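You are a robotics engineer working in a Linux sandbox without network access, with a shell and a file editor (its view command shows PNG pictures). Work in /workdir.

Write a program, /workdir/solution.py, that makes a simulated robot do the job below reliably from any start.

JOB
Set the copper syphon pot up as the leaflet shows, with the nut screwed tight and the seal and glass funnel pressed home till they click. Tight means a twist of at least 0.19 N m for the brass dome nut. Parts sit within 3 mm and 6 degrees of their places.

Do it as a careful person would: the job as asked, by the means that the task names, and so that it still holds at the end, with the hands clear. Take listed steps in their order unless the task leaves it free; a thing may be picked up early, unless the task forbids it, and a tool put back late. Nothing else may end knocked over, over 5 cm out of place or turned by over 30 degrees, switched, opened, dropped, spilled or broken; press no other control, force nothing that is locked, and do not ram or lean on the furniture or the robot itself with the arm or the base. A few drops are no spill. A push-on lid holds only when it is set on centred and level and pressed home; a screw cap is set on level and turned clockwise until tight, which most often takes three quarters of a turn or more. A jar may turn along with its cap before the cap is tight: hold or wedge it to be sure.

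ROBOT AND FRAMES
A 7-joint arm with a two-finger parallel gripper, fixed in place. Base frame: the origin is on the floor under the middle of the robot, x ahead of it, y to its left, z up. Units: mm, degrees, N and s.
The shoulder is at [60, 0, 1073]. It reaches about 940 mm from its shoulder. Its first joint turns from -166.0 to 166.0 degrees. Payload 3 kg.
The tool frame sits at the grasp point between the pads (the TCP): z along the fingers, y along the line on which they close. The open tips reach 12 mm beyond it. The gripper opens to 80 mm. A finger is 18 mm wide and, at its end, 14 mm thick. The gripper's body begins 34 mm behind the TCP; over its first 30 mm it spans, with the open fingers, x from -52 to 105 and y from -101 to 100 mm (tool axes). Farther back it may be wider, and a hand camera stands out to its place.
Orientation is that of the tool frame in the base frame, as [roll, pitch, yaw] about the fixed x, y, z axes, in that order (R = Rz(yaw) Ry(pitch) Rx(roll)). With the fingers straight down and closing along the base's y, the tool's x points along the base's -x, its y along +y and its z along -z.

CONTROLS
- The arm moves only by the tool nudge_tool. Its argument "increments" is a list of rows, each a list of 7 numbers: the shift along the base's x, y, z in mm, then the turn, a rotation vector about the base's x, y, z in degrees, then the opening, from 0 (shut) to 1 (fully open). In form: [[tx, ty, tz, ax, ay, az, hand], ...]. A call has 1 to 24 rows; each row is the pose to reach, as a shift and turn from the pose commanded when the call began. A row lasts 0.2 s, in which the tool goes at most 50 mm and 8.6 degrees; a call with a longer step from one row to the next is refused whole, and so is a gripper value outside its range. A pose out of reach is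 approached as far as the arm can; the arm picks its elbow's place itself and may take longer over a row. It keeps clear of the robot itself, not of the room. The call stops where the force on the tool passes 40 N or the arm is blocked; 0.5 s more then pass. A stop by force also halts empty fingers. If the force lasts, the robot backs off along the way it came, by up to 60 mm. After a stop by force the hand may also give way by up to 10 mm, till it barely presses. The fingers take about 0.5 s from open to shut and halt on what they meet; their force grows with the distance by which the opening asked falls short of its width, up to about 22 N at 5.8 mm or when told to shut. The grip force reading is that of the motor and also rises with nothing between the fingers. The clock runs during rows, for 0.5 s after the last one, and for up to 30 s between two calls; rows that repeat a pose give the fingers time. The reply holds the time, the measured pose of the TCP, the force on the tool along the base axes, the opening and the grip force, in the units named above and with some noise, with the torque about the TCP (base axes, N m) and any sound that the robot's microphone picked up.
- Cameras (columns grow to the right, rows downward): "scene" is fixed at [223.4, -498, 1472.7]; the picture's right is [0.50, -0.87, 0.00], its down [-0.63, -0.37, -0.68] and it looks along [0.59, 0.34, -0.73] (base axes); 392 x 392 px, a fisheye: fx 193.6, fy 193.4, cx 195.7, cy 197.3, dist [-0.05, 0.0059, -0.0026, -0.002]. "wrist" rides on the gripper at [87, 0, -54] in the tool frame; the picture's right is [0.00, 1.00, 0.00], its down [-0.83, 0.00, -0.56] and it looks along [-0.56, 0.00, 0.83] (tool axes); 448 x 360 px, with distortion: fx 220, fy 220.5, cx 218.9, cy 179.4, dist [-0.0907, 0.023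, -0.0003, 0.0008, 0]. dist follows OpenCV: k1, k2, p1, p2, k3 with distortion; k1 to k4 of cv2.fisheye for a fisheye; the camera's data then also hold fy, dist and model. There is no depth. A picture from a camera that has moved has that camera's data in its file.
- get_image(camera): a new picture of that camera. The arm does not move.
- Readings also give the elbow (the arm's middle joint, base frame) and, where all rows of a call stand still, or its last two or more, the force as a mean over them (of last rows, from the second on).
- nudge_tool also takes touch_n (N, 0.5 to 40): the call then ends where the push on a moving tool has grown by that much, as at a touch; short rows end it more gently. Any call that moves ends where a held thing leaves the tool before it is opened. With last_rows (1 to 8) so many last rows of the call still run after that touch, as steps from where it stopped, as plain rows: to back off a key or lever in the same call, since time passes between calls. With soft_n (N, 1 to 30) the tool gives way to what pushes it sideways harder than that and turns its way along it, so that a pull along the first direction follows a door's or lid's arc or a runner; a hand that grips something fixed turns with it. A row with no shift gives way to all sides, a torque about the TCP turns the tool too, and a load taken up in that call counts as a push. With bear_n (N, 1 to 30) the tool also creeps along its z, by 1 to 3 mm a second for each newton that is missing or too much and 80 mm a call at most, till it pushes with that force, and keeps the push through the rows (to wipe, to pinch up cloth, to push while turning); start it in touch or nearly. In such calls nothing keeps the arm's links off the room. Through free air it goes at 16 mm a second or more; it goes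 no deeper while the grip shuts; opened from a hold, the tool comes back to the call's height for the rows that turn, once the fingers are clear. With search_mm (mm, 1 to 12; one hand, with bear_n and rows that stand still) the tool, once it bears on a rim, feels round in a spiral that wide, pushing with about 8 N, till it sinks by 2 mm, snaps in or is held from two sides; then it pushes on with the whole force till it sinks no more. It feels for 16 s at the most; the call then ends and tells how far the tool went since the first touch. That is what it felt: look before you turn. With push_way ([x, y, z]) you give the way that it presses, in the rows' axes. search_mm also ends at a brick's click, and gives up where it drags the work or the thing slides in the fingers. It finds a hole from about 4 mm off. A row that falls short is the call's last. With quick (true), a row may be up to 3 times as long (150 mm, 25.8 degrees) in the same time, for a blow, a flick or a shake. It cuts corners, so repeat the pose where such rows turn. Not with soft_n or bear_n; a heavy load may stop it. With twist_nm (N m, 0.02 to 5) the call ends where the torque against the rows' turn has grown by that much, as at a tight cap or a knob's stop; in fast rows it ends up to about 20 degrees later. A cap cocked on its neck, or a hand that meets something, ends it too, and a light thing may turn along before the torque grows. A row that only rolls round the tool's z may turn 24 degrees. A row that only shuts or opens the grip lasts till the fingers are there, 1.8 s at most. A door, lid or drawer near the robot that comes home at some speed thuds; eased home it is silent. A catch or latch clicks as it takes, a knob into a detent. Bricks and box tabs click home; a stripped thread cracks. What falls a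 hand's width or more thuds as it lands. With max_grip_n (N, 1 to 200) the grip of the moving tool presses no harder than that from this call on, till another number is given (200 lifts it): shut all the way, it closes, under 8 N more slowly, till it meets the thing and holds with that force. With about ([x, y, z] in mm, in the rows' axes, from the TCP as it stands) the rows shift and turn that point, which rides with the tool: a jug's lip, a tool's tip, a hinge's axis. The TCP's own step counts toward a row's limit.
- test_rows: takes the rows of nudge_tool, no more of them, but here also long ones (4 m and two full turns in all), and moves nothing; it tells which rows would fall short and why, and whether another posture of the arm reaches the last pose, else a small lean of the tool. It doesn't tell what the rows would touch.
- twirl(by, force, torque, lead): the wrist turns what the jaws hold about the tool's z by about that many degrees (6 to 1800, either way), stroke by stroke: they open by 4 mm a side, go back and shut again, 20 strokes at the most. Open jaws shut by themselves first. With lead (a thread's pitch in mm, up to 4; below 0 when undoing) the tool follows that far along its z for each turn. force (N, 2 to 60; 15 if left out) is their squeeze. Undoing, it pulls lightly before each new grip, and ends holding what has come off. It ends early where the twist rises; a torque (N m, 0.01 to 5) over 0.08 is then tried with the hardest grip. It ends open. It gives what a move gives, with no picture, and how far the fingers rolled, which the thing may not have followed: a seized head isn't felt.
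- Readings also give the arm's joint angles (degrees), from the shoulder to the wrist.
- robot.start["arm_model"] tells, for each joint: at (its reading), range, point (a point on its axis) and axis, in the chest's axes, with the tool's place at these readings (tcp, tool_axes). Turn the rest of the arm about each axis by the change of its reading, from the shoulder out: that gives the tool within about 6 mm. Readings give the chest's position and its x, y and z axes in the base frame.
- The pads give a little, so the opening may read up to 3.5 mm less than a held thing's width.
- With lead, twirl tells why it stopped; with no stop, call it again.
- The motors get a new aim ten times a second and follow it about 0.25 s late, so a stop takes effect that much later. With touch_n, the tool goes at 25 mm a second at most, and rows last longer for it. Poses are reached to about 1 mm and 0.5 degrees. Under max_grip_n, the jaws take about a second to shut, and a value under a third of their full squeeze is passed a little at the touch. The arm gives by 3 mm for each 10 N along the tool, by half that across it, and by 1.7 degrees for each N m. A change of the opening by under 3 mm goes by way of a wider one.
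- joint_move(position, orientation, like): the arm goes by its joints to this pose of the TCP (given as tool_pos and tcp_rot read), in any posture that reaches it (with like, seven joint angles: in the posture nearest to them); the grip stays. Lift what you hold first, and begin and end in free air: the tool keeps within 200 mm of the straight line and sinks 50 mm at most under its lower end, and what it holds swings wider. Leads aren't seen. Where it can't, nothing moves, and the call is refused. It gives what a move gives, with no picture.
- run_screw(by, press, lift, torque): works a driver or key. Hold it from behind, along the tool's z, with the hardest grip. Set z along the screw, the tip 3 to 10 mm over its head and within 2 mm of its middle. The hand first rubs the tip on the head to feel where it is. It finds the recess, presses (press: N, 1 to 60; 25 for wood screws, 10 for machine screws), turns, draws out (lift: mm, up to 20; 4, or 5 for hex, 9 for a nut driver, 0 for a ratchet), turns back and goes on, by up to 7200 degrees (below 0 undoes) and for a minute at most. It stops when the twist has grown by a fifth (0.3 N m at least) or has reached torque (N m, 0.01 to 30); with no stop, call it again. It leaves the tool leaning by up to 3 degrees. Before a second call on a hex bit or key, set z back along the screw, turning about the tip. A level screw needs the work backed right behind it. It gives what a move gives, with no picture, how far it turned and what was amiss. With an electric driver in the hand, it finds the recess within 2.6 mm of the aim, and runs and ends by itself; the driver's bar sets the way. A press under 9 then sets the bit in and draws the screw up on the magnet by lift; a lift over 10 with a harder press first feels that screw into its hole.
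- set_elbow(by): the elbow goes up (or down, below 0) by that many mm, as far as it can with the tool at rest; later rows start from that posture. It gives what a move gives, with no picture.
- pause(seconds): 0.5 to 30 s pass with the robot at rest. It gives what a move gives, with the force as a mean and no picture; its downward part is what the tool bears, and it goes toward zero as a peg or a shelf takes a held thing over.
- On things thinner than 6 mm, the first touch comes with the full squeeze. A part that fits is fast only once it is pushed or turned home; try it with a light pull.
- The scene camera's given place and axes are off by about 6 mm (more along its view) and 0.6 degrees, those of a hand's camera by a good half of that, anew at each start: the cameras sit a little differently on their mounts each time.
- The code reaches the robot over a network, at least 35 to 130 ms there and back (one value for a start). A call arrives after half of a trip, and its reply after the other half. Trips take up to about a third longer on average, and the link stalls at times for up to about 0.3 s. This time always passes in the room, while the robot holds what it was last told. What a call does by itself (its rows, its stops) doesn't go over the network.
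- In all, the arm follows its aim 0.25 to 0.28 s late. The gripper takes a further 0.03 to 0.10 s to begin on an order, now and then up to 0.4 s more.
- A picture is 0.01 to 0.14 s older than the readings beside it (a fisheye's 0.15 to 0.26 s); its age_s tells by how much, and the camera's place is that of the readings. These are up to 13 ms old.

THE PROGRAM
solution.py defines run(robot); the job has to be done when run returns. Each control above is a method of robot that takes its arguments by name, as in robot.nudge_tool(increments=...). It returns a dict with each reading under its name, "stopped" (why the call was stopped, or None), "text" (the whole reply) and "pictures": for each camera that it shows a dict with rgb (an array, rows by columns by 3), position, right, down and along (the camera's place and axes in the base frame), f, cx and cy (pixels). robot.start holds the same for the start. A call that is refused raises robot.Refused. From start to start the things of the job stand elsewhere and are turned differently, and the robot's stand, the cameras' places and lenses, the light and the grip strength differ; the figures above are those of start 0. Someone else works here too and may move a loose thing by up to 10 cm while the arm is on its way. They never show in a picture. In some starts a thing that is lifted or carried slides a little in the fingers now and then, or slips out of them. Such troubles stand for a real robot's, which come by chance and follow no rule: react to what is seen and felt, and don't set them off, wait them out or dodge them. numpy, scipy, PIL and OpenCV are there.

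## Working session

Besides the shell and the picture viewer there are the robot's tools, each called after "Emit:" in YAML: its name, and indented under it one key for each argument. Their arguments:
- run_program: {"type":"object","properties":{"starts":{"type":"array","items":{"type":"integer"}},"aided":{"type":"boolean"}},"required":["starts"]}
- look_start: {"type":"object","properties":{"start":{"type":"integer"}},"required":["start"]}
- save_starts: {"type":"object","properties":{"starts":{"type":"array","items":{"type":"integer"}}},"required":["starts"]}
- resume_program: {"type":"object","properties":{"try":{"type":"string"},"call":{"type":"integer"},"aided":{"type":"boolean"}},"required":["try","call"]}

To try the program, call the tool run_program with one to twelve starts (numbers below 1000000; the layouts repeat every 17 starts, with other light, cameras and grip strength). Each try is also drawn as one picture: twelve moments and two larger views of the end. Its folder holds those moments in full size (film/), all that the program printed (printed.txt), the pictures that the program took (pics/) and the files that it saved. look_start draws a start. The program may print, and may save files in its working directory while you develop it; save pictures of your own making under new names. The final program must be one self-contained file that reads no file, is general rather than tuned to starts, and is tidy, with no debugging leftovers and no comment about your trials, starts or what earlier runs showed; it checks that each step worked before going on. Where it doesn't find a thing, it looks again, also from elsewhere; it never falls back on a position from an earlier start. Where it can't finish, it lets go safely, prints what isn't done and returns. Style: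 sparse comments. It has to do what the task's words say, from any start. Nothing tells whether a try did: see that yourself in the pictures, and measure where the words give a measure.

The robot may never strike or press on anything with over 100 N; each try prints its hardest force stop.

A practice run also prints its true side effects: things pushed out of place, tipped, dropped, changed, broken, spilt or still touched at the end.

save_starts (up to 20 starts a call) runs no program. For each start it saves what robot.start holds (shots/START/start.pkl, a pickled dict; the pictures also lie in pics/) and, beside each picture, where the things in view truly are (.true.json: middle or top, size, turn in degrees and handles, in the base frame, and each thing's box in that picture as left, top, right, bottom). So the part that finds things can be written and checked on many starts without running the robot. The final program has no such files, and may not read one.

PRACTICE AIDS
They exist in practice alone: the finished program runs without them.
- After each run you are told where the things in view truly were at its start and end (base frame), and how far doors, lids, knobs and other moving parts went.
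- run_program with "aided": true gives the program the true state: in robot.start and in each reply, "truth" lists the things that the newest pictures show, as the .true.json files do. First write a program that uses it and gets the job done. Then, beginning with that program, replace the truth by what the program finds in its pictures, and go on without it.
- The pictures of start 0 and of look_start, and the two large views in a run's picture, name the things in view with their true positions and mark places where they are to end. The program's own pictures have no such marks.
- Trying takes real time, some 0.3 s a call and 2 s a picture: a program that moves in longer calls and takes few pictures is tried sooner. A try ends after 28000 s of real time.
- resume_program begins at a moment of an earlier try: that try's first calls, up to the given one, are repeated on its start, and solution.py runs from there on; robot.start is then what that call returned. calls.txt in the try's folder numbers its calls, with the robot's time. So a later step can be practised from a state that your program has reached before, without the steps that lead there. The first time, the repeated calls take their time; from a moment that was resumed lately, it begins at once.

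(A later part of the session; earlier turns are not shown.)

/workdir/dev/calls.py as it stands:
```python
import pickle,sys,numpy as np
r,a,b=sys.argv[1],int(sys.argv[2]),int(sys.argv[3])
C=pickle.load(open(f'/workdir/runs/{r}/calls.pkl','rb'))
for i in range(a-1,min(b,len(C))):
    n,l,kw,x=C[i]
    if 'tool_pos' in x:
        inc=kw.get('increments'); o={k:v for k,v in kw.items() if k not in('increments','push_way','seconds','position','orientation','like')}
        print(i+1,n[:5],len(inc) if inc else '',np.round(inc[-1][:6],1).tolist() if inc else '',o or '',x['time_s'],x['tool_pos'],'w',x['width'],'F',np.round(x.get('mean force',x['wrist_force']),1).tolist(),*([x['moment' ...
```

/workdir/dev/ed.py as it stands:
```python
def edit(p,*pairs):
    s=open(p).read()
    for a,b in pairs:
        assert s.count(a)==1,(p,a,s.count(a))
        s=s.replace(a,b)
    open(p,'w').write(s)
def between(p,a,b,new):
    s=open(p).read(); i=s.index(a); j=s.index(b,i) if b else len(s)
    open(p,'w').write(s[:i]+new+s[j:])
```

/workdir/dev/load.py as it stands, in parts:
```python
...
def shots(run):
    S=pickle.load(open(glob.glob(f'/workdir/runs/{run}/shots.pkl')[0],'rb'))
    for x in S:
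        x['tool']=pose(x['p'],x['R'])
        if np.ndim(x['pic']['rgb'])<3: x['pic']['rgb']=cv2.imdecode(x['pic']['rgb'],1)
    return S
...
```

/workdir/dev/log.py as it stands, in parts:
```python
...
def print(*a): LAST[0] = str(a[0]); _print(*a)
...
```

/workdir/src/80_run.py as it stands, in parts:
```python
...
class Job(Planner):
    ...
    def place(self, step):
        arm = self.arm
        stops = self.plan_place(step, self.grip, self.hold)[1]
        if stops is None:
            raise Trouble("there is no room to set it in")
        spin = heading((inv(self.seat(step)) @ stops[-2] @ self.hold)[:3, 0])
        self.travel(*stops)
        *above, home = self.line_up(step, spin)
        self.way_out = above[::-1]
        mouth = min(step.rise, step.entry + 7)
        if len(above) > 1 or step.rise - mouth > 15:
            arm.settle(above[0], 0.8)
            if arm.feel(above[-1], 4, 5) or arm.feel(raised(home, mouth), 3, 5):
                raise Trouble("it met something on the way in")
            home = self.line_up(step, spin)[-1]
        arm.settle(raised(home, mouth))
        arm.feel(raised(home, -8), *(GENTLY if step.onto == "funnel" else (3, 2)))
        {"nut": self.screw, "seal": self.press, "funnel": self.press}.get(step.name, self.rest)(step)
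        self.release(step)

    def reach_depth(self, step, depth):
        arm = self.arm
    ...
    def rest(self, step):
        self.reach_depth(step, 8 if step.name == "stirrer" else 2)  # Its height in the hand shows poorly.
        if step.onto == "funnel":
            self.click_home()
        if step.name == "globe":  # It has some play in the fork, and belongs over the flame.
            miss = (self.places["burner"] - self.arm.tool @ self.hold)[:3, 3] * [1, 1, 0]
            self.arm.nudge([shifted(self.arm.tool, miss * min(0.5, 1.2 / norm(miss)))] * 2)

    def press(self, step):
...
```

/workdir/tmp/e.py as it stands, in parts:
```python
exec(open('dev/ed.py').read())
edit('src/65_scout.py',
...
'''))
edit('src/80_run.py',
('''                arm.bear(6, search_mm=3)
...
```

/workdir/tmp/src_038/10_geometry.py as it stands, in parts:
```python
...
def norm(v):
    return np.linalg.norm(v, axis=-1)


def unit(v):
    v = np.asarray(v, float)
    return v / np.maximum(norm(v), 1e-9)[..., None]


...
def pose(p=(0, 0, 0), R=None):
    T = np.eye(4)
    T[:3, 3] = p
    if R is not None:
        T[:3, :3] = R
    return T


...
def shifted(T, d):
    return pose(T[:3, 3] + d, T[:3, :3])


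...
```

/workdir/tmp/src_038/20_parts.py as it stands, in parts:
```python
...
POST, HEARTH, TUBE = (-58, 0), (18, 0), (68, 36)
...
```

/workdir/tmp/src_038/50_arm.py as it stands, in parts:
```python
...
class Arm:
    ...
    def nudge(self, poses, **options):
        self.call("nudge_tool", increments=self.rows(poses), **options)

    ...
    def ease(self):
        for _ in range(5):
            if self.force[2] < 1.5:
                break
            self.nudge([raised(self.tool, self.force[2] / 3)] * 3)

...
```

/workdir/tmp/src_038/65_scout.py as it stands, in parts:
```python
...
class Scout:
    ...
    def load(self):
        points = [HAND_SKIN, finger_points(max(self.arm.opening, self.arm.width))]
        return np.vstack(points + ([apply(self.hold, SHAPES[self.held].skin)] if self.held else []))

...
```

```bash
cd /workdir && cat > dev/globey.py <<'E'
import pickle,glob,sys,numpy as np
rows=[]
for f in sorted(sum((glob.glob(f'/workdir/runs/{r}*/shots.pkl') for r in sys.argv[1:]),[])):
    S=pickle.load(open(f,'rb')); d={}
    for x in S:
        t=x['truth']
        if 'globe' in t and 'stand' in t and t['globe']['centre'][2]>900 and x['held'] is None and 'collared glass globe' in x['fresh'] and x['name'].endswith('place'):
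            s=t['stand']; a=np.radians(s['yaw']); R=np.array([[np.cos(a),np.sin(a)],[-np.sin(a),np.cos(a)]])
            d[x['name'][:3]]=(R@(np.array(t['globe']['centre'][:2])-s['centre'][:2])-[18,0])[1]
    if len(d)==6: rows.append(list(d.values())); print(f.split('/')[3][4:],np.round(rows[-1],1))
print(np.mean(rows,0).round(2),np.std(rows,0).round(2))
E
python3 dev/globey.py 037 038; grep -h -A12 "== globe place" runs/038_start67/log.txt | cut -c1-150; grep -h -A22 "== seal place" runs/038_start67/log.txt | cut -c1-150
```

```text
start54 [-0.7 -1.4 -0.  -0.7 -0.7 -0.7]
start55 [-2.2 -2.9 -3.6 -3.6 -3.6 -3.6]
start56 [-0.8 -0.8 -0.8 -1.5 -1.5 -1.5]
start57 [-1.1 -2.5 -1.8 -1.8 -1.8 -1.8]
start58 [-1.5 -1.5 -1.5 -2.2 -2.2 -2.2]
start60 [-1.5 -1.5 -1.5 -1.5 -1.5 -1.5]
start62 [-0.7 -1.4 -2.8 -2.8 -2.8 -2.8]
start63 [-1.1 -1.1 -1.8 -1.8 -1.8 -1.8]
start64 [-1.4 -2.8 -3.5 -3.5 -3.5 -3.5]
start65 [-1.8 -1.1 -1.8 -1.8 -1.8 -1.8]
start66 [-1.3 -1.3 -1.4 -1.4 -1.4 -1.4]
start67 [-2.5 -4.6 -4.6 -3.2 -3.2 -3.2]
start68 [-1.8 -2.5 -2.5 -1.8 -1.8 -1.8]
start69 [-1.8 -1.8 -1.8 -1.8 -1.8 -1.8]
start70 [-0.7 -0.7 -0.  -0.7 -2.1 -2.1]
start71 [-1.2 -1.9 -1.2 -1.2 -1.2 -1.2]
start76 [-1.1 -1.1 -0.4 -0.4 -0.4 -0.7]
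[-1.37 -1.82 -1.83 -1.87 -1.95 -1.97] [0.52 0.96 1.24 0.93 0.88 0.85]
[235] == globe place  t 580.80
[238]   shot 39
[239] hold err [-0.3, -0.5, -0.2] tilt 0.3/0 [29.9, -0.7, 112.3] q 0.56 0.56 0.33 0.19 0.59 0.37 0.24
[239] follow stand err [-0.6, -0.2, 2.6] tilt 0.0/0 yaw -45.8/-46.0 q 0.60
[239] follow fork arm err [-0.4, -0.7, 0.4] tilt 0.0/0 yaw -47.5/-49.0 q 0.56
[245]   shot 40
[246] hold err [0.2, -0.5, -0.1] tilt 0.2/0 [29.9, -0.7, 112.3] q 0.53 0.54 0.33 0.19 0.58 0.36 0.20
[246] follow stand err [-0.4, -0.3, 2.6] tilt 0.0/0 yaw -45.7/-46.0 q 0.66
[246] follow fork arm err [-0.0, -0.2, 0.4] tilt 0.0/0 yaw -48.4/-49.0 q 0.66
[251]    nudge_tool {'touch_n': 3} [544.8, 478.7, 965.1] F [0.7, -0.1, 0.6] w 55.50 stopped in row 9: the force on the tool changed by as much as was 
[251] depth -0.10 off [0.1, -0.1]
[251] depth after -0.10
[252] release -0.10
[269] == seal place  t 640.30
[271]   shot 44
[272] hold err [0.3, -0.0, 0.1] tilt 0.4/0 [-0.5, -0.2, 24.0] q 0.62 0.63 0.13 0.22 0.70 0.16 0.28
[272] follow stand err [-0.3, 0.0, 2.6] tilt 0.0/0 yaw -45.8/-46.0 q 0.65
[272] follow globe err [-0.1, -0.2, -0.0] tilt 0.0/0 q 0.65
[277]    nudge_tool {'touch_n': 3} [543.8, 477.3, 974.1] F [0.6, 0.4, -1.7] w 41.30 stopped in row 11: the force on the tool changed by as much as was
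[277] depth 0.10 off [-0.6, -1.2]
[277] depth after 0.10
[277] release 0.10
[280]   shot 45
[281] follow stand err [-0.5, -0.0, 2.6] tilt 0.0/0 yaw -45.9/-46.0 q 0.65
[281] see seal err [0.1, 0.5, 0.0] tilt 0.0/0 q 0.69
[281] placed err [0.1, 0.5, 0.0] tilt 0.0/0 off seat [-0.6, -1.2, 0.0] q 
[281] == funnel pick  t 660.30
[283]   shot 46
[284] see funnel err [-0.4, -0.3, 0.5] tilt 0.0/0 q 0.54 0.54 0.54
[293]   shot 47
[295] picked 71.60 lean 22 yaw 63.44 q 0.33
[295] == funnel place  t 683.00
[297]   shot 48
[298] hold err [-0.4, -0.7, 0.9] tilt 0.3/0 [74.5, -0.4, 185.2] q 0.40 0.40 0.30 0.26 0.43 0.31 0.27
[298] follow stand err [-0.1, -0.1, 2.6] tilt 0.0/0 yaw -45.7/-46.0 q 0.40
[298] follow seal err [0.4, 0.2, 0.0] tilt 0.0/0 q 0.52
```

```bash
cd /workdir && python3 - <<'E'
exec(open('dev/ed.py').read())
edit('src/80_run.py',
('''        if step.name == "globe":  # It has some play in the fork, and belongs over the flame.
            miss = (self.places["burner"] - self.arm.tool @ self.hold)[:3, 3] * [1, 1, 0]
            self.arm.nudge([shifted(self.arm.tool, miss * min(0.5, 1.2 / norm(miss)))] * 2)
''','''
    def centre(self):
        """The globe has some play in the fork, and belongs over the hearth."""
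        arm = self.arm
        arm.ease()
        miss = (self.places["stand"] @ pose((*HEARTH, 0)) - arm.tool @ self.hold)[:3, 3] * [1, 1, 0]
        arm.nudge([shifted(arm.tool, unit(miss) * min(0.55 * norm(miss), 1.8))] * 2)
'''),
('''.get(step.name, self.rest)(step)
''','''.get(step.name, self.rest)(step)
        if step.name in ("globe", "seal"):
            self.centre()
'''))
E
dev/build.sh dev/log.py; cat > dev/unused.py <<'E'
import ast,re,collections,glob
src=''.join(open(f).read() for f in sorted(glob.glob('/workdir/src/[1-8]*.py'))); t=ast.parse(src)
words=collections.Counter(re.findall(r'[A-Za-z_]\w*',src))
for n in ast.walk(t):
    if isinstance(n,(ast.FunctionDef,ast.ClassDef)) and words[n.name]<2: print('unused def',n.name)
    if isinstance(n,ast.FunctionDef):
        loads={m.id for m in ast.walk(n) if isinstance(m,ast.Name) and isinstance(m.ctx,ast.Load)}
        for m in ast.walk(n):
            if isinstance(m,ast.Name) and isinstance(m.ctx,ast.Store) and m.id not in loads and m.id!='_': print('unused local',n.name,m.id)
        for a in n.args.args:
            if a.arg not in loads and a.arg!='self': print('unused arg',n.name,a.arg)
    if isinstance(n,ast.Attribute) and isinstance(n.ctx,ast.Store) and len(re.findall(r'\.'+n.attr+r'\b',src))<2: print('unused attr',n.attr)
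for n in t.body:
    if isinstance(n,ast.Assign):
        for m in ast.walk(n):
            if isinstance(m,ast.Name) and isinstance(m.ctx,ast.Store) and words[m.id]<2: print('unused global',m.id)
print(max(map(len,src.split('\n'))), sum(len(l)>130 for l in src.split('\n')))
E
python3 dev/unused.py
```

```text
1741 solution.py
unused def run
134 4
```

Emit:
run_program:
  starts: [72,73,74,75,77,79,80,81,82,83,84,85]
  aided: true

```text
start 72: the program ran to its end; ended at 870 s after 396 calls; force stops 0; side effects: none; picture: runs/039_start72/film.png
truly, at the start (base frame, mm): copper spirit burner middle [623.0, 389.0, 769.0], turned -45.0 degrees; steel snuffer middle [423.0, 458.0, 761.0], turned -57.0 degrees; steel windscreen middle [632.0, 269.0, 777.0], turned -53.0 degrees; copper fork arm middle [338.0, 560.0, 754.0], turned -49.0 degrees; collared glass globe middle [475.0, 696.0, 818.0], turned -15.0 degrees; white cloth filter middle [324.0, 720.0, 803.0], turned -15.0 degrees; copper syphon lid middle [766.0, 356.0, 764.0], turned -55.0 degrees; brass dome nut middle [454.0, 404.0, 761.0], turned -42.0 degrees; red rubber seal middle [516.0, 356.0, 760.0], turned -29.0 degrees; small glass funnel middle [387.0, 753.0, 877.0], turned -15.0 degrees
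truly, at the end (base frame, mm): copper spirit burner middle [548.0, 480.0, 782.0], turned 137.0 degrees; steel windscreen middle [548.0, 480.0, 814.0], turned 10.0 degrees; copper fork arm middle [524.0, 503.0, 944.0], turned -48.0 degrees; collared glass globe middle [546.0, 479.0, 905.0], turned -96.0 degrees; white cloth filter middle [546.0, 479.0, 1025.0], turned -36.0 degrees; copper syphon lid middle [546.0, 479.0, 1089.0], turned -43.0 degrees; round handled stirrer middle [608.0, 469.0, 838.0], turned 133.0 degrees; brass dome nut middle [495.0, 535.0, 960.0], turned -72.0 degrees; red rubber seal middle [546.0, 479.0, 960.0], turned -16.0 degrees; small glass funnel middle [546.0, 479.0, 977.0], turned -36.0 degrees; walnut syphon stand middle [535.0, 493.0, 854.0], turned -46.0 degrees
truly, parts that move: dial turns from 0 (shut) to 355 (open) degrees: 0 at the start, 0 to 0 on the way, 0 at the end
The syphon pot is set up.

start 73: the program ran to its end; ended at 1116 s after 484 calls; force stops 0; side effects: none; picture: runs/039_start73/film.png
truly, at the start (base frame, mm): copper spirit burner middle [642.0, 405.0, 769.0], turned -43.0 degrees; steel snuffer middle [518.0, 357.0, 761.0], turned -22.0 degrees; steel windscreen middle [654.0, 280.0, 777.0], turned -60.0 degrees; copper fork arm middle [300.0, 578.0, 754.0], turned -67.0 degrees; collared glass globe middle [450.0, 703.0, 818.0], turned -24.0 degrees; copper syphon lid middle [780.0, 361.0, 764.0], turned -26.0 degrees; brass dome nut middle [403.0, 438.0, 761.0], turned -62.0 degrees; red rubber seal middle [472.0, 397.0, 760.0], turned -57.0 degrees; walnut syphon stand middle [535.0, 493.0, 854.0], turned -45.0 degrees
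truly, at the end (base frame, mm): copper spirit burner middle [548.0, 481.0, 782.0], turned 144.0 degrees; steel snuffer middle [549.0, 481.0, 822.0], turned 42.0 degrees; steel windscreen middle [548.0, 482.0, 814.0], turned 4.0 degrees; copper fork arm middle [523.0, 503.0, 944.0], turned -46.0 degrees; collared glass globe middle [546.0, 480.0, 905.0], turned -70.0 degrees; white cloth filter middle [546.0, 480.0, 1025.0], turned -40.0 degrees; copper syphon lid middle [545.0, 480.0, 1089.0], turned -17.0 degrees; brass dome nut middle [493.0, 534.0, 960.0], turned -82.0 degrees; red rubber seal middle [546.0, 480.0, 960.0], turned -65.0 degrees; small glass funnel middle [546.0, 480.0, 977.0], turned -47.0 degrees; walnut syphon stand middle [535.0, 494.0, 854.0], turned -45.0 degrees
truly, parts that move: dial turns from 0 (shut) to 355 (open) degrees: 0 at the start, 0 to 0 on the way, 0 at the end
burner: it slipped out of the fingers
windscreen: the fingers did not close on it
The syphon pot is set up.

start 74: the program ran to its end; ended at 900 s after 404 calls; force stops 0; side effects: none; picture: runs/039_start74/film.png
truly, at the start (base frame, mm): copper spirit burner middle [646.0, 405.0, 769.0], turned -23.0 degrees; white wick holder middle [343.0, 703.0, 775.0], turned -47.0 degrees; steel snuffer middle [477.0, 387.0, 761.0], turned -12.0 degrees; steel windscreen middle [734.0, 279.0, 777.0], turned -54.0 degrees; copper fork arm middle [340.0, 538.0, 754.0], turned -24.0 degrees; collared glass globe middle [409.0, 664.0, 818.0], turned -47.0 degrees; white cloth filter middle [294.0, 764.0, 803.0], turned -47.0 degrees; copper syphon lid middle [772.0, 365.0, 764.0], turned -42.0 degrees; round handled stirrer middle [413.0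, 730.0, 823.0], turned -47.0 degrees; brass dome nut middle [423.0, 421.0, 761.0], turned -56.0 degrees; red rubber seal middle [578.0, 317.0, 760.0], turned -60.0 degrees; small glass funnel middle [365.0, 759.0, 877.0], turned -47.0 degrees
truly, at the end (base frame, mm): steel windscreen middle [549.0, 481.0, 814.0], turned 9.0 degrees; copper fork arm middle [524.0, 503.0, 944.0], turned -47.0 degrees; collared glass globe middle [547.0, 480.0, 905.0], turned -72.0 degrees; white cloth filter middle [546.0, 480.0, 1025.0], turned -69.0 degrees; copper syphon lid middle [547.0, 480.0, 1089.0], turned -31.0 degrees; brass dome nut middle [494.0, 535.0, 960.0], turned -97.0 degrees; red rubber seal middle [547.0, 480.0, 960.0], turned -65.0 degrees; small glass funnel middle [547.0, 480.0, 977.0], turned -71.0 degrees; walnut syphon stand middle [535.0, 493.0, 854.0], turned -45.0 degrees
The syphon pot is set up.

start 75: the program ran to its end; ended at 885 s after 395 calls; force stops 0; side effects: none; picture: runs/039_start75/film.png
truly, at the start (base frame, mm): copper spirit burner middle [646.0, 394.0, 769.0], turned -43.0 degrees; white wick holder middle [344.0, 713.0, 775.0], turned -38.0 degrees; steel snuffer middle [441.0, 369.0, 761.0], turned -9.0 degrees; steel windscreen middle [658.0, 264.0, 777.0], turned -52.0 degrees; copper fork arm middle [332.0, 563.0, 754.0], turned -42.0 degrees; collared glass globe middle [416.0, 685.0, 818.0], turned -38.0 degrees; white cloth filter middle [286.0, 766.0, 803.0], turned -38.0 degrees; copper syphon lid middle [782.0, 377.0, 764.0], turned -41.0 degrees; round handled stirrer middle [409.0, 751.0, 823.0], turned -38.0 degrees; brass dome nut middle [389.0, 468.0, 761.0], turned -17.0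 degrees; red rubber seal middle [592.0, 340.0, 760.0], turned -49.0 degrees; small glass funnel middle [357.0, 772.0, 877.0], turned -38.0 degrees; walnut syphon stand middle [535.0, 493.0, 854.0], turned -45.0 degrees; beech drying board middle [376.0, 731.0, 810.0], turned -38.0 degrees
truly, at the end (base frame, mm): copper spirit burner middle [548.0, 480.0, 782.0], turned 56.0 degrees; steel windscreen middle [549.0, 480.0, 814.0], turned 12.0 degrees; copper fork arm middle [523.0, 503.0, 944.0], turned -47.0 degrees; collared glass globe middle [546.0, 479.0, 905.0], turned -71.0 degrees; white cloth filter middle [546.0, 478.0, 1025.0], turned -59.0 degrees; copper syphon lid middle [546.0, 479.0, 1089.0], turned -33.0 degrees; brass dome nut middle [494.0, 534.0, 960.0], turned -40.0 degrees; red rubber seal middle [546.0, 479.0, 960.0], turned -59.0 degrees; small glass funnel middle [546.0, 479.0, 977.0], turned -60.0 degrees; walnut syphon stand middle [535.0, 493.0, 854.0], turned -45.0 degrees
The syphon pot is set up.

start 77: the program ran to its end; ended at 929 s after 425 calls; force stops 0; side effects: none; picture: runs/039_start77/film.png
truly, at the start (base frame, mm): copper spirit burner middle [637.0, 380.0, 769.0], turned -49.0 degrees; white wick holder middle [407.0, 717.0, 775.0], turned -21.0 degrees; steel snuffer middle [484.0, 325.0, 761.0], turned -65.0 degrees; steel windscreen middle [697.0, 260.0, 777.0], turned -61.0 degrees; copper fork arm middle [339.0, 605.0, 754.0], turned -58.0 degrees; collared glass globe middle [484.0, 711.0, 818.0], turned -21.0 degrees; white cloth filter middle [336.0, 751.0, 803.0], turned -21.0 degrees; copper syphon lid middle [753.0, 369.0, 764.0], turned -43.0 degrees; round handled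 stirrer middle [458.0, 772.0, 823.0], turned -21.0 degrees; brass dome nut middle [473.0, 423.0, 761.0], turned -62.0 degrees; red rubber seal middle [583.0, 295.0, 760.0], turned -42.0 degrees; small glass funnel middle [402.0, 777.0, 877.0], turned -21.0 degrees
truly, at the end (base frame, mm): steel windscreen middle [548.0, 481.0, 814.0], turned 2.0 degrees; copper fork arm middle [523.0, 503.0, 944.0], turned -46.0 degrees; collared glass globe middle [547.0, 478.0, 905.0], turned -71.0 degrees; white cloth filter middle [546.0, 478.0, 1025.0], turned -46.0 degrees; copper syphon lid middle [546.0, 478.0, 1089.0], turned -30.0 degrees; round handled stirrer middle [608.0, 471.0, 838.0], turned 135.0 degrees; brass dome nut middle [493.0, 534.0, 960.0], turned -83.0 degrees; red rubber seal middle [547.0, 478.0, 960.0], turned -30.0 degrees; small glass funnel middle [547.0, 478.0, 977.0], turned -46.0 degrees; walnut syphon stand middle [535.0, 493.0, 854.0], turned -45.0 degrees
truly, parts that move: dial turns from 0 (shut) to 355 (open) degrees: 0 at the start, 0 to 0 on the way, 0 at the end
The syphon pot is set up.

start 79: the program ran to its end; ended at 929 s after 434 calls; force stops 0; side effects: none; picture: runs/039_start79/film.png
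truly, at the start (base frame, mm): copper spirit burner middle [622.0, 384.0, 769.0], turned -39.0 degrees; white wick holder middle [364.0, 687.0, 775.0], turned -26.0 degrees; steel snuffer middle [499.0, 362.0, 761.0], turned -68.0 degrees; steel windscreen middle [677.0, 272.0, 777.0], turned -12.0 degrees; copper fork arm middle [343.0, 530.0, 754.0], turned -43.0 degrees; collared glass globe middle [440.0, 674.0, 818.0], turned -26.0 degrees; white cloth filter middle [297.0, 726.0, 803.0], turned -26.0 degrees; copper syphon lid middle [742.0, 389.0, 764.0], turned -52.0 degrees; round handled stirrer middle [420.0, 738.0, 823.0], turned -26.0 degrees; brass dome nut middle [444.0, 395.0, 761.0], turned -41.0 degrees; red rubber seal middle [590.0, 307.0, 760.0], turned -30.0 degrees; small glass funnel middle [364.0, 746.0, 877.0], turned -26.0 degrees
truly, at the end (base frame, mm): copper spirit burner middle [548.0, 480.0, 782.0], turned 155.0 degrees; steel windscreen middle [549.0, 480.0, 814.0], turned 51.0 degrees; copper fork arm middle [524.0, 503.0, 944.0], turned -48.0 degrees; collared glass globe middle [547.0, 478.0, 905.0], turned -72.0 degrees; white cloth filter middle [547.0, 478.0, 1025.0], turned -49.0 degrees; copper syphon lid middle [546.0, 478.0, 1089.0], turned -41.0 degrees; round handled stirrer middle [608.0, 469.0, 838.0], turned 133.0 degrees; brass dome nut middle [495.0, 535.0, 960.0], turned -84.0 degrees; red rubber seal middle [547.0, 478.0, 960.0], turned -19.0 degrees; small glass funnel middle [547.0, 478.0, 977.0], turned -48.0 degrees; walnut syphon stand middle [535.0, 493.0, 854.0], turned -47.0 degrees
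The syphon pot is set up.

start 80: the program ran to its end; ended at 1162 s after 531 calls; force stops 0; side effects: none; picture: runs/039_start80/film.png
truly, at the start (base frame, mm): copper spirit burner middle [638.0, 379.0, 769.0], turned -44.0 degrees; white wick holder middle [393.0, 687.0, 775.0], turned -40.0 degrees; steel snuffer middle [398.0, 413.0, 761.0], turned -39.0 degrees; steel windscreen middle [698.0, 267.0, 777.0], turned -71.0 degrees; copper fork arm middle [314.0, 582.0, 754.0], turned -46.0 degrees; collared glass globe middle [463.0, 656.0, 818.0], turned -40.0 degrees; white cloth filter middle [337.0, 742.0, 803.0], turned -40.0 degrees; copper syphon lid middle [753.0, 370.0, 764.0], turned -41.0 degrees; round handled stirrer middle [459.0, 722.0, 823.0], turned -40.0 degrees; brass dome nut middle [429.0, 463.0, 761.0], turned -64.0 degrees; red rubber seal middle [526.0, 324.0, 760.0], turned -68.0 degrees
truly, at the end (base frame, mm): copper spirit burner middle [549.0, 481.0, 782.0], turned 43.0 degrees; steel snuffer middle [548.0, 481.0, 822.0], turned 0.0 degrees; steel windscreen middle [549.0, 481.0, 814.0], turned -9.0 degrees; copper fork arm middle [523.0, 503.0, 944.0], turned -48.0 degrees; collared glass globe middle [545.0, 479.0, 905.0], turned -73.0 degrees; white cloth filter middle [545.0, 479.0, 1025.0], turned -60.0 degrees; copper syphon lid middle [546.0, 479.0, 1089.0], turned -29.0 degrees; brass dome nut middle [495.0, 535.0, 960.0], turned -82.0 degrees; red rubber seal middle [545.0, 479.0, 960.0], turned -70.0 degrees; small glass funnel middle [545.0, 479.0, 977.0], turned -61.0 degrees; walnut syphon stand middle [535.0, 493.0, 854.0], turned -46.0 degrees
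truly, parts that move: dial turns from 0 (shut) to 355 (open) degrees: 0 at the start, 0 to 0 on the way, 0 at the end
fork arm: it slipped out of the fingers
stirrer: it does not go in
stirrer: it does not go in
stirrer: it does not sit in its place
The syphon pot is set up.

start 81: the program ran to its end; ended at 893 s after 405 calls; force stops 0; side effects: none; picture: runs/039_start81/film.png
truly, at the start (base frame, mm): copper spirit burner middle [644.0, 412.0, 769.0], turned -47.0 degrees; white wick holder middle [333.0, 699.0, 775.0], turned -44.0 degrees; steel snuffer middle [477.0, 345.0, 761.0], turned -63.0 degrees; steel windscreen middle [630.0, 281.0, 777.0], turned -72.0 degrees; copper fork arm middle [319.0, 592.0, 754.0], turned -37.0 degrees; collared glass globe middle [401.0, 663.0, 818.0], turned -44.0 degrees; white cloth filter middle [280.0, 757.0, 803.0], turned -44.0 degrees; copper syphon lid middle [739.0, 377.0, 764.0], turned -45.0 degrees; round handled stirrer middle [401.0, 730.0, 823.0], turned -44.0 degrees; brass dome nut middle [436.0, 430.0, 761.0], turned -64.0 degrees; red rubber seal middle [528.0, 322.0, 760.0], turned -38.0 degrees; small glass funnel middle [351.0, 756.0, 877.0], turned -44.0 degrees
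truly, at the end (base frame, mm): copper spirit burner middle [548.0, 482.0, 782.0], turned 135.0 degrees; steel windscreen middle [548.0, 482.0, 814.0], turned -9.0 degrees; copper fork arm middle [523.0, 504.0, 944.0], turned -47.0 degrees; collared glass globe middle [547.0, 480.0, 905.0], turned -71.0 degrees; white cloth filter middle [547.0, 479.0, 1025.0], turned -59.0 degrees; copper syphon lid middle [546.0, 480.0, 1089.0], turned -33.0 degrees; brass dome nut middle [494.0, 535.0, 960.0], turned -81.0 degrees; red rubber seal middle [547.0, 480.0, 960.0], turned -25.0 degrees; small glass funnel middle [547.0, 480.0, 977.0], turned -59.0 degrees; walnut syphon stand middle [535.0, 494.0, 854.0], turned -46.0 degrees
The syphon pot is set up.

start 82: the program ran to its end; ended at 973 s after 420 calls; force stops 0; side effects: none; picture: runs/039_start82/film.png
truly, at the start (base frame, mm): copper spirit burner middle [648.0, 410.0, 769.0], turned -43.0 degrees; white wick holder middle [364.0, 660.0, 775.0], turned -46.0 degrees; steel snuffer middle [475.0, 426.0, 761.0], turned -60.0 degrees; steel windscreen middle [642.0, 259.0, 777.0], turned -67.0 degrees; copper fork arm middle [332.0, 534.0, 754.0], turned -57.0 degrees; collared glass globe middle [432.0, 622.0, 818.0], turned -46.0 degrees; white cloth filter middle [314.0, 720.0, 803.0], turned -46.0 degrees; copper syphon lid middle [768.0, 353.0, 764.0], turned -27.0 degrees; round handled stirrer middle [434.0, 689.0, 823.0], turned -46.0 degrees; brass dome nut middle [430.0, 390.0, 761.0], turned -80.0 degrees; red rubber seal middle [494.0, 349.0, 760.0], turned -47.0 degrees; small glass funnel middle [385.0, 716.0, 877.0], turned -46.0 degrees
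truly, at the end (base frame, mm): copper spirit burner middle [548.0, 479.0, 782.0], turned 128.0 degrees; steel windscreen middle [548.0, 480.0, 814.0], turned -4.0 degrees; copper fork arm middle [525.0, 505.0, 944.0], turned -44.0 degrees; collared glass globe middle [548.0, 482.0, 905.0], turned -90.0 degrees; white cloth filter middle [548.0, 481.0, 1025.0], turned -65.0 degrees; copper syphon lid middle [549.0, 482.0, 1089.0], turned -12.0 degrees; brass dome nut middle [494.0, 534.0, 960.0], turned -117.0 degrees; red rubber seal middle [549.0, 482.0, 960.0], turned -43.0 degrees; small glass funnel middle [549.0, 482.0, 977.0], turned -68.0 degrees; walnut syphon stand middle [534.0, 493.0, 854.0], turned -46.0 degrees
globe: it met something on the way in
The syphon pot is set up.

start 83: the program ran to its end; ended at 920 s after 396 calls; force stops 0; side effects: none; picture: runs/039_start83/film.png
truly, at the start (base frame, mm): copper spirit burner middle [638.0, 388.0, 769.0], turned -46.0 degrees; steel snuffer middle [472.0, 361.0, 761.0], turned -77.0 degrees; steel windscreen middle [687.0, 272.0, 777.0], turned -16.0 degrees; copper fork arm middle [323.0, 590.0, 754.0], turned -42.0 degrees; collared glass globe middle [443.0, 700.0, 818.0], turned -30.0 degrees; copper syphon lid middle [758.0, 388.0, 764.0], turned -48.0 degrees; round handled stirrer middle [428.0, 765.0, 823.0], turned -30.0 degrees; brass dome nut middle [423.0, 445.0, 761.0], turned -82.0 degrees; red rubber seal middle [542.0, 314.0, 760.0], turned -55.0 degrees; small glass funnel middle [373.0, 778.0, 877.0], turned -30.0 degrees
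truly, at the end (base frame, mm): steel windscreen middle [548.0, 481.0, 814.0], turned 46.0 degrees; copper fork arm middle [523.0, 503.0, 944.0], turned -49.0 degrees; collared glass globe middle [545.0, 479.0, 905.0], turned -72.0 degrees; white cloth filter middle [545.0, 478.0, 1025.0], turned -61.0 degrees; copper syphon lid middle [545.0, 479.0, 1089.0], turned -38.0 degrees; round handled stirrer middle [608.0, 470.0, 838.0], turned -47.0 degrees; brass dome nut middle [495.0, 535.0, 960.0], turned -103.0 degrees; red rubber seal middle [545.0, 479.0, 960.0], turned -44.0 degrees; small glass funnel middle [545.0, 479.0, 977.0], turned -61.0 degrees; walnut syphon stand middle [535.0, 493.0, 854.0], turned -46.0 degrees
globe: it met something on the way in
The syphon pot is set up.

start 84: the program ran to its end; ended at 983 s after 451 calls; force stops 0; side effects: none; picture: runs/039_start84/film.png
truly, at the start (base frame, mm): copper spirit burner middle [630.0, 381.0, 769.0], turned -46.0 degrees; white wick holder middle [320.0, 704.0, 775.0], turned -51.0 degrees; steel snuffer middle [441.0, 414.0, 761.0], turned -56.0 degrees; steel windscreen middle [687.0, 279.0, 777.0], turned -26.0 degrees; copper fork arm middle [314.0, 561.0, 754.0], turned -61.0 degrees; collared glass globe middle [384.0, 660.0, 818.0], turned -51.0 degrees; white cloth filter middle [276.0, 769.0, 803.0], turned -51.0 degrees; copper syphon lid middle [762.0, 377.0, 764.0], turned -39.0 degrees; round handled stirrer middle [393.0, 726.0, 823.0], turned -51.0 degrees; brass dome nut middle [394.0, 465.0, 761.0], turned -73.0 degrees; red rubber seal middle [533.0, 304.0, 760.0], turned -59.0 degrees; small glass funnel middle [346.0, 758.0, 877.0],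 turned -51.0 degrees; beech drying board middle [356.0, 714.0, 810.0], turned -51.0 degrees; walnut syphon stand middle [535.0, 493.0, 854.0], turned -45.0 degrees
truly, at the end (base frame, mm): copper spirit burner middle [546.0, 479.0, 782.0], turned 29.0 degrees; steel windscreen middle [547.0, 479.0, 814.0], turned 36.0 degrees; copper fork arm middle [523.0, 502.0, 944.0], turned -48.0 degrees; collared glass globe middle [545.0, 477.0, 905.0], turned -72.0 degrees; white cloth filter middle [544.0, 476.0, 1025.0], turned -70.0 degrees; copper syphon lid middle [545.0, 477.0, 1089.0], turned -27.0 degrees; brass dome nut middle [494.0, 534.0, 960.0], turned -99.0 degrees; red rubber seal middle [545.0, 477.0, 960.0], turned -55.0 degrees; small glass funnel middle [545.0, 477.0, 977.0], turned -72.0 degrees; walnut syphon stand middle [534.0, 492.0, 854.0], turned -47.0 degrees
The syphon pot is set up.

start 85: the program ran to its end; ended at 1111 s after 491 calls; force stops 0; side effects: none; picture: runs/039_start85/film.png
truly, at the start (base frame, mm): copper spirit burner middle [637.0, 396.0, 769.0], turned -35.0 degrees; steel snuffer middle [492.0, 338.0, 761.0], turned -68.0 degrees; steel windscreen middle [672.0, 263.0, 777.0], turned -36.0 degrees; copper fork arm middle [317.0, 611.0, 754.0], turned -32.0 degrees; collared glass globe middle [491.0, 700.0, 818.0], turned -25.0 degrees; white cloth filter middle [347.0, 751.0, 803.0], turned -25.0 degrees; copper syphon lid middle [757.0, 379.0, 764.0], turned -56.0 degrees; round handled stirrer middle [470.0, 763.0, 823.0], turned -25.0 degrees; red rubber seal middle [451.0, 400.0, 760.0], turned -37.0 degrees; small glass funnel middle [415.0, 772.0, 877.0], turned -25.0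 degrees
truly, at the end (base frame, mm): steel windscreen middle [548.0, 482.0, 814.0], turned 27.0 degrees; copper fork arm middle [523.0, 504.0, 944.0], turned -47.0 degrees; collared glass globe middle [545.0, 480.0, 905.0], turned -94.0 degrees; white cloth filter middle [545.0, 481.0, 1025.0], turned -42.0 degrees; copper syphon lid middle [545.0, 480.0, 1089.0], turned -43.0 degrees; brass dome nut middle [493.0, 535.0, 960.0], turned -41.0 degrees; red rubber seal middle [545.0, 480.0, 960.0], turned -36.0 degrees; small glass funnel middle [545.0, 480.0, 977.0], turned -47.0 degrees; walnut syphon stand middle [534.0, 494.0, 854.0], turned -45.0 degrees
truly, parts that move: dial turns from 0 (shut) to 355 (open) degrees: 0 at the start, 0 to 0 on the way, 0 at the end
snuffer: it slipped out of the fingers
The syphon pot is set up.
```

```bash
cd /workdir; N=3 E=4 python3 dev/sum.py 039 | grep -v "NONE q" | cut -c1-190; python3 dev/globey.py 039 | tail -1; r=runs/039_start80; sed -n "$(grep -n '== stirrer pick' $r/log.txt | head -1 | cut -d: -f1),\$p" $r/log.txt | grep -v "shot\|follow" | cut -c1-140
```

```text
039_start72 real 1356 grip 43.10 nut .16 .20 .26 d56 search | The syphon pot is set up.
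039_start73 real 1628 grip 39.00 nut .14 .22 d65 search for glo sti | The syphon pot is set up.
  burner place s7 [37] {} [548.8 480.8 814.9] F [0.1 -0.8 0.2] w 0.00 stopped in row 22: the held thing left the tool; the commanded pose is
  burner REGRO s7 [37] == burner REGROUP burner: it slipped out of the fingers t 110.90
039_start74 real 1415 grip 39.70 nut .19 .23 d48 search sti | The syphon pot is set up.
039_start75 real 1397 grip 41.80 nut .19 .18 .11 .19 .11 .12 .25 d62 search | The syphon pot is set up.
039_start77 real 1498 grip 32.00 nut .26 d55 search | The syphon pot is set up.
039_start79 real 1442 grip 38.40 nut .37 d40 search for | The syphon pot is set up.
039_start80 real 1717 grip 25.40 nut .15 .16 .16 .06 .01 .08 .21 d58 search sti sti sti | The syphon pot is set up.
  fork arm pic s25 [158] {} [299.1 599.8 808.0] F [-0.1 0.1 -0.6] w 0.10 stopped in row 6: the held thing left the tool; the commanded pose is
  fork arm REG s25 [158] == fork arm REGROUP fork arm: it slipped out of the fingers t 292.80
039_start81 real 1416 grip 21.00 nut .16 .16 .03 .00 .00 -.01 .21 d62 search | The syphon pot is set up.
039_start82 real 1513 grip 29.30 nut .17 .10 .18 .25 d47 search | The syphon pot is set up.
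  globe REGROU s44 [255] == globe REGROUP globe: it met something on the way in t 662.40
039_start83 real 1502 grip 26.40 nut .22 d61 search | The syphon pot is set up.
  globe REGROU s37 [231] == globe REGROUP globe: it met something on the way in t 607.40
  globe place s40 [241] hold err [6.2 8.6 -1.3] tilt 0.1/12 [30.4 0.3 112.2] q 0.21 0.22 0.19 0.19 0.24 0.23 0.21
  globe place s41 [245] hold err [1.7 2.5 -3.9] tilt 4.5/9 [39.7 1.0 112.9] q 0.20 0.20 0.18 0.19 0.21 0.27 0.26 SLID 9.4
039_start84 real 1558 grip 36.90 nut .26 d63 search bur for sti | The syphon pot is set up.
039_start85 real 1625 grip 33.80 nut .30 d64 search | The syphon pot is set up.
  snuffer plac s15 [100] {} [504.6 430.6 855.4] F [0.0 0.0 0.0] w 0.30 stopped in row 11: the held thing left the tool; the commanded pose is
  snuffer REGR s15 [100] == snuffer REGROUP snuffer: it slipped out of the fingers t 223.00
[-1.3  -1.53 -1.41 -1.59 -1.59 -1.53] [1.45 1.41 1.59 1.36 1.36 1.31]
[426] == stirrer pick  t 939.30
[429] see stirrer err [0.2, 0.2, 0.0] tilt 0.0/0 yaw -40.2/-40.0 q 0.60
[441] picked 3.90 lean 50 yaw -3.89 q 0.61
[441] == stirrer place  t 964.60
[446] hold err [-1.9, 2.1, -8.0] tilt 3.1/5 yaw 135.4/135.0 [101.9, 0.2, 85.1] q 0.47 0.49 0.46 0.46 0.55 0.53 0.56
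[452] hold err [-2.0, 2.4, -7.7] tilt 0.5/8 yaw 134.5/134.0 [101.9, 0.2, 85.1] q 0.50 0.50 0.51 0.51 0.50 0.52 0.53
[457]    nudge_tool {'touch_n': 3} [613.2, 464.9, 934.4] F [0.3, -0.3, -0.3] w 3.90 stopped in row 10: the force on the tool changed by as m
[457] depth 33.76 off [0.3, -0.7]
[459] hold err [-1.9, 2.9, -7.2] tilt 0.4/7 yaw 134.0/133.0 [101.9, 0.2, 85.1] q 0.55 0.54 0.55 0.55 0.55 0.53 0.57
[460]    nudge_tool {'bear_n': 3} [613.5, 464.8, 934.4] F [-0.37, -0.26, 2.75] w 3.90   
[461]    nudge_tool {'bear_n': 6, 'search_mm': 3} [611.3, 464.1, 933.3] F [0.47, -0.44, 5.79] w 4.00   
[462]    nudge_tool {'touch_n': 3} [611.0, 465.2, 933.5] F [0.3, -0.1, 2.2] w 3.90 stopped in row 2: the force on the tool changed by as muc
[462] == stirrer REGROUP stirrer: it does not go in t 1023.60
[463] SEEK stand
[470] see stand err [-0.4, -0.5, 2.6] tilt 0.0/0 yaw -46.3/-46.0 q 0.69
[470] == stirrer place  t 1040.90
[473] hold err [-2.0, 3.5, -8.2] tilt 0.4/6 yaw 133.9/133.0 [101.9, 0.2, 85.1] q 0.60 0.59 0.60 0.61 0.59 0.61 0.62
[478] hold err [-2.8, 3.1, -7.7] tilt 0.4/7 yaw 134.4/134.0 [101.9, 0.2, 85.1] q 0.51 0.51 0.51 0.51 0.48 0.52 0.53
[483]    nudge_tool {'touch_n': 3} [613.3, 465.7, 933.6] F [0.9, 0.2, 0.4] w 3.90 stopped in row 10: the force on the tool changed by as muc
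[483] depth 32.98 off [1.5, 0.6]
[485] hold err [-2.7, 3.1, -8.0] tilt 0.3/7 yaw 134.4/134.0 [101.9, 0.2, 85.1] q 0.53 0.53 0.54 0.55 0.54 0.55 0.56
[486]    nudge_tool {'bear_n': 3} [612.9, 465.6, 933.6] F [0.38, -0.34, 2.73] w 3.90   
[487]    nudge_tool {'bear_n': 6, 'search_mm': 3} [616.6, 465.8, 912.7] F [-0.04, -0.35, 4.78] w 3.90 stopped in row 8: it sank and bears ag
[488]    nudge_tool {'touch_n': 3} [616.4, 465.9, 912.6] F [-0.2, -0.4, -0.5] w 3.90 stopped in row 3: the force on the tool changed by as m
[488] == stirrer REGROUP stirrer: it does not go in t 1077.00
[489] SEEK stand
[496] see stand err [-0.3, -0.8, 2.6] tilt 0.0/0 yaw -46.2/-46.0 q 0.70
[496] == stirrer place  t 1094.90
[499] hold err [-3.1, 4.5, -8.3] tilt 0.2/6 yaw 133.9/133.0 [101.9, 0.2, 85.1] q 0.57 0.56 0.56 0.56 0.59 0.59 0.58
[504] hold err [-3.5, 3.9, -8.2] tilt 0.4/6 yaw 133.9/133.0 [101.9, 0.2, 85.1] q 0.52 0.52 0.52 0.52 0.58 0.57 0.57
[506]    nudge_tool {'touch_n': 3} [612.9, 464.3, 911.8] F [-0.1, 0.4, 0.4] w 3.90 stopped in row 22: the force on the tool changed by as mu
[506] depth 11.19 off [0.5, -0.8]
[508] hold err [-3.3, 3.6, -8.7] tilt 0.2/6 yaw 134.4/134.0 [101.9, 0.2, 85.1] q 0.52 0.52 0.52 0.52 0.50 0.51 0.56
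[509]    nudge_tool {'bear_n': 3} [612.5, 464.7, 910.9] F [-0.46, -0.41, 2.74] w 3.90   
[510]    nudge_tool {'bear_n': 6, 'search_mm': 3} [610.1, 466.2, 905.0] F [-0.68, 1.2, 5.31] w 4.00 stopped in row 8: it sank and bears agai
[510] depth after 4.35
[510] release 4.35
[515] see stirrer err [0.6, 0.5, -0.0] tilt 0.0/0 yaw -53.7/126.0 q 0.62
[515] == stirrer REGROUP stirrer: it does not sit in its place t 1133.60
[516] SEEK stand
[523] see board err [-0.1, -0.5, 0.0] tilt 0.0/0 yaw -40.3/-40.0 q 0.85
[523] see stand err [-0.3, -0.3, 2.6] tilt 0.0/0 yaw -46.0/-46.0 q 0.66
[523] SEEK stirrer
[529] see stirrer err [2.5, 1.3, -0.0] tilt 0.0/0 yaw -46.0/126.0 q 0.59 0.60 0.60
[529] see stirrer err [0.4, -0.2, -0.0] tilt 0.0/0 yaw -45.9/126.0 q 0.53
[531] real 1717.04 cpu 180.24
```

```bash
cd /workdir && for r in runs/039_start82 runs/039_start83; do sed -n "$(grep -n '== globe pick' $r/log.txt | head -1 | cut -d: -f1),$(grep -n '== seal pick' $r/log.txt | head -1 | cut -d: -f1)p" $r/log.txt | grep -v "shot\|SEEK" | cut -c1-150 | head -14; done
```

```text
[236] == globe pick  t 624.20
[239] see globe err [-0.2, 0.3, 0.0] tilt 0.0/0 q 0.68
[249] picked 54.80 lean 15 yaw 95.20 q 0.54
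[249] == globe place  t 644.40
[253] hold err [-0.4, 0.2, 0.3] tilt 0.1/0 [30.0, 0.0, 112.6] q 0.53 0.52 0.32 0.17 0.59 0.35 0.20
[253] follow stand err [0.1, -1.1, 2.6] tilt 0.0/0 yaw -46.0/-46.0 q 0.63
[253] follow fork arm err [-1.2, -2.4, 0.4] tilt 0.0/0 yaw -46.4/-43.0 q 0.28
[255]    nudge_tool {'touch_n': 4} [566.7, 457.9, 977.5] F [0.3, -0.3, -1.6] w 54.80 stopped in row 14: the force on the tool changed by as much as wa
[255] == globe REGROUP globe: it met something on the way in t 662.40
[262] see board no truth q 0.47
[262] see seal err [-0.1, 0.0, 0.0] tilt 0.0/0 q 0.66
[262] see stand err [0.5, -0.7, 2.6] tilt 0.0/0 yaw -46.5/-46.0 q 0.62
[262] == globe place  t 679.90
[265] hold err [-0.3, -0.0, -0.2] tilt 5.0/6 [21.0, 1.3, 114.4] q 0.18 0.26 0.26 0.14 0.60 0.27 0.18
[216] == globe pick  t 571.50
[219] see globe err [0.2, -0.3, 0.0] tilt 0.0/0 q 0.70
[226] picked 55.40 lean 15 yaw 85.22 q 0.62
[226] == globe place  t 589.30
[230] hold err [0.1, -0.3, 0.0] tilt 0.1/0 [30.4, 0.3, 112.2] q 0.62 0.62 0.30 0.16 0.62 0.36 0.25
[230] follow stand err [0.3, 0.7, 2.6] tilt 0.0/0 yaw -45.5/-46.0 q 0.55
[230] follow fork arm err [2.3, 1.5, 0.4] tilt 0.0/0 yaw -44.8/-49.0 q 0.27
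[231]    nudge_tool {'touch_n': 4} [573.6, 456.1, 977.8] F [-0.3, -0.4, -2.0] w 55.40 stopped in row 13: the force on the tool changed by as much as w
[231] == globe REGROUP globe: it met something on the way in t 607.40
[238] see board no truth q 0.54
[238] see lid err [-0.1, 0.7, -0.4] tilt 0.0/0 q 0.70
[238] see seal err [-0.8, 0.9, 0.0] tilt 0.0/0 q 0.68
[238] see stand err [0.1, 0.7, 2.6] tilt 0.0/0 yaw -45.8/-46.0 q 0.55
[238] == globe place  t 625.60
```

```bash
cd /workdir && cat > dev/stir.py <<'E'
import pickle,glob,sys,numpy as np
for f in sorted(sum((glob.glob(f'/workdir/runs/{r}*/shots.pkl') for r in sys.argv[1:]),[])):
    S=pickle.load(open(f,'rb')); X=[x for x in S if x['name'].startswith('stirrer')]
    if len(X)<4: continue
    a=X[0]['truth']['stirrer']; k=next(i for i,x in enumerate(X) if x['held']); x=X[k]; b=x['truth']['stirrer']
    yaw=np.degrees(np.arctan2(x['R'][1,1],x['R'][0,1]))-90; lean=np.degrees(np.arccos(-x['R'][2,2]))
    e=np.array([np.cos(np.radians(yaw)),np.sin(np.radians(yaw))]); d=np.array(b['centre'])-a['centre']
    print(f.split('/')[3][4:],f"off {(yaw-a['yaw']+90)%180-90:4.0f} lean {lean:.0f} moved along {d[:2]@e:4.1f} z {d[2]:.0f} tilts",[y['truth']['stirrer']['tilt'] for y in X[:7]],'last yaw',(X[-1]['truth']['stirrer']['yaw']-X[-1]['truth']['stand']['yaw']+90)%180-90,X[-1]['truth']['stirrer']['tilt'])
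E
python3 dev/stir.py 037 038 039; python3 dev/calls.py 039_start80 429 443 | cut -c1-200
```

```text
start54 off   39 lean 50 moved along  0.0 z 0 tilts [0, 0, 0, 1, 1, 0] last yaw 0.0 0
start55 off   22 lean 50 moved along  0.0 z 0 tilts [0, 0, 0, 0, 0] last yaw 0.0 0
start56 off   35 lean 50 moved along  0.0 z 0 tilts [0, 0, 0, 0, 0] last yaw 0.0 0
start57 off  -39 lean 50 moved along  0.0 z 0 tilts [0, 0, 0, 1, 0] last yaw 0.0 0
start58 off  -45 lean 50 moved along  0.0 z 0 tilts [0, 0, 0, 0, 0] last yaw -1.0 0
start60 off   40 lean 50 moved along  0.9 z 0 tilts [0, 0, 0, 0, 0] last yaw 0.0 0
start62 off   21 lean 50 moved along  0.0 z 0 tilts [0, 0, 0, 0, 0] last yaw 0.0 0
start63 off   36 lean 50 moved along -1.0 z 0 tilts [0, 0, 0, 0, 0] last yaw 1.0 0
start64 off  -40 lean 50 moved along  0.0 z 0 tilts [0, 0, 0, 0, 0] last yaw 0.0 0
start65 off   26 lean 40 moved along  0.0 z 0 tilts [0, 0, 0, 1, 0, 0] last yaw 0.0 0
start66 off  -37 lean 40 moved along -0.9 z 0 tilts [0, 0, 0, 2, 2, 0] last yaw 1.0 0
start67 off  -29 lean 50 moved along  4.1 z 0 tilts [0, 4, 5, 5, 4, 0] last yaw 0.0 0
start68 off   45 lean 40 moved along  3.2 z 0 tilts [0, 3, 3, 2, 3, 0] last yaw 1.0 0
start69 off   29 lean 50 moved along -0.0 z 0 tilts [0, 0, 0, 0, 0, 0] last yaw 0.0 0
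start70 off   28 lean 50 moved along  1.0 z 0 tilts [0, 0, 0, 0, 1, 0] last yaw -2.0 0
start71 off   36 lean 50 moved along  0.0 z 0 tilts [0, 0, 0, 1, 1, 50, 50] last yaw -1.0 0
start76 off   40 lean 50 moved along  4.0 z 0 tilts [0, 4, 3, 4, 4, 0] last yaw 0.0 0
start78 off   44 lean 50 moved along -3.2 z 0 tilts [0, 2, 2, 4, 3, 49, 49] last yaw -2.0 3
start72 off   20 lean 50 moved along  1.0 z 0 tilts [0, 0, 1, 1, 0] last yaw -1.0 0
start73 off   35 lean 50 moved along -3.1 z 0 tilts [0, 3, 3, 2, 3, 0] last yaw 2.0 0
start74 off  -39 lean 50 moved along -0.1 z 0 tilts [0, 0, 0, 1, 1, 0] last yaw 0.0 0
start75 off  -45 lean 50 moved along  0.0 z 0 tilts [0, 0, 0, 1, 0] last yaw 0.0 0
start77 off   40 lean 50 moved along  0.0 z 0 tilts [0, 0, 0, 0, 0] last yaw 0.0 0
start79 off   26 lean 50 moved along -0.0 z 0 tilts [0, 0, 0, 0, 0] last yaw 0.0 0
start80 off   36 lean 50 moved along -5.0 z 0 tilts [0, 5, 5, 8, 7, 46, 46] last yaw -8.0 0
start81 off  -35 lean 50 moved along  0.0 z 0 tilts [0, 0, 0, 0, 0] last yaw 0.0 0
start82 off   29 lean 50 moved along  0.0 z 0 tilts [0, 0, 0, 0, 0] last yaw 0.0 0
start83 off  -39 lean 40 moved along  0.0 z 0 tilts [0, 0, 0, 0, 2, 0] last yaw -1.0 0
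start84 off  -28 lean 50 moved along -0.2 z 0 tilts [0, 0, 0, 0, 0, 0] last yaw 1.0 0
start85 off   41 lean 50 moved along  0.0 z 0 tilts [0, 0, 0, 0, 0] last yaw 0.0 0
430 nudge 2 [1.0, -0.0, -0.4, -0.1, 0.1, -0.3]  950.2 [410.7, 725.7, 913.9] w 22.0 F [0.7, -0.2, -1.0]  
431 nudge 11 [40.1, -2.9, -33.8, -0.1, 0.1, 0.2] {'touch_n': 4} 952.9 [452.1, 722.3, 880.0] w 22.0 F [0.4, 0.4, -0.8]  
432 nudge 2 [0.8, 0.3, -1.6, 0.3, -0.1, 0.2]  953.9 [452.2, 722.2, 878.8] w 22.0 F [-0.3, 0.2, 1.3]  
433 nudge 2 [0.6, 0.3, -0.5, -0.2, 0.0, -0.4]  954.9 [453.4, 723.0, 877.9] w 22.0 F [0.1, -0.8, -0.5]  
434 nudge 2 [-0.2, -0.2, 0.1, -0.1, 0.0, 0.2]  955.8 [453.1, 722.3, 878.1] w 22.0 F [0.1, -0.6, -0.3]  
435 nudge 3 [0.0, 0.0, 0.0, 0.0, 0.0, 0.0]  957.2 [453.1, 722.4, 878.2] w 4.2 F [0.3, 0.4, 0.1]  
436 nudge 3 [0.0, 0.0, 0.0, 0.0, 0.0, 0.0]  958.5 [453.1, 722.4, 878.1] w 22.0 F [0.1, 0.1, 0.4]  
437 nudge 3 [0.0, 0.0, 0.0, 0.0, 0.0, 0.0]  959.9 [453.1, 722.5, 878.1] w 3.9 F [0.1, 0.4, -0.1]  
438 pause    961.2 [453.1, 722.5, 878.1] w 3.9 F [-0.1, 0.3, 0.1]  
440 nudge 7 [-0.0, 0.1, 20.0, 0.2, -0.1, 0.1] {'touch_n': 2} 963.4 [453.1, 722.8, 897.5] w 3.9 F [0.0, -0.8, -0.9]  
441 nudge 3 [-0.0, -0.2, 20.6, 0.2, -0.1, 0.2]  964.6 [453.3, 722.2, 918.8] w 3.9 F [0.1, 1.2, 0.3]  
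442 nudge 22 [-48.9, -136.3, 374.3, -0.0, 0.0, 11.6]  975.4 [403.8, 586.6, 1292.2] w 3.9 F [0.4, 0.2, 0.7]  
443 nudge 22 [143.6, -239.7, 0.9, -0.5, -0.7, 125.9]  980.4 [547.3, 346.1, 1294.5] w 3.9 F [-0.2, -0.2, -0.8]  
```

```bash
cd /workdir && cat > dev/slide2.py <<'E'
import pickle,glob,sys,numpy as np,collections
out=collections.defaultdict(list); n=collections.Counter()
for f in sorted(sum((glob.glob(f'/workdir/runs/{r}*/shots.pkl') for r in sys.argv[1:]),[])):
    S=pickle.load(open(f,'rb'))
    for a,b in zip(S,S[1:]):
        h=a['held']
        if h and b['held']==h and a['name'].endswith('pick') and b['name'].endswith('place') and h in a['truth'] and a['truth'][h]['name'] in a['fresh'] and a['truth'][h]['name'] in b['fresh']:
            d=b['R'].T@(b['truth'][h]['centre']-b['p'])-a['R'].T@(a['truth'][h]['centre']-a['p']); n[h]+=1
            if np.linalg.norm(d)>2: out[h].append(f.split('start')[1][:2].strip('/')+':'+str((b['R']@d).round().astype(int).tolist()).replace(' ',''))
for h in n: print(h,n[h],*out[h])
E
python3 dev/slide2.py 03
```

```text
burner 42
wick holder 43 34:[-1,-1,-3] 59:[0,1,-4]
snuffer 44 34:[0,0,-10]
windscreen 42
fork arm 42
nut 43
globe 40
seal 39 73:[-1,0,-4] 75:[0,1,-3]
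funnel 40
filter 39 60:[0,0,-5] 82:[0,0,-8]
lid 39 73:[0,0,-7]
stirrer 37 40:[1,-1,-13]
```

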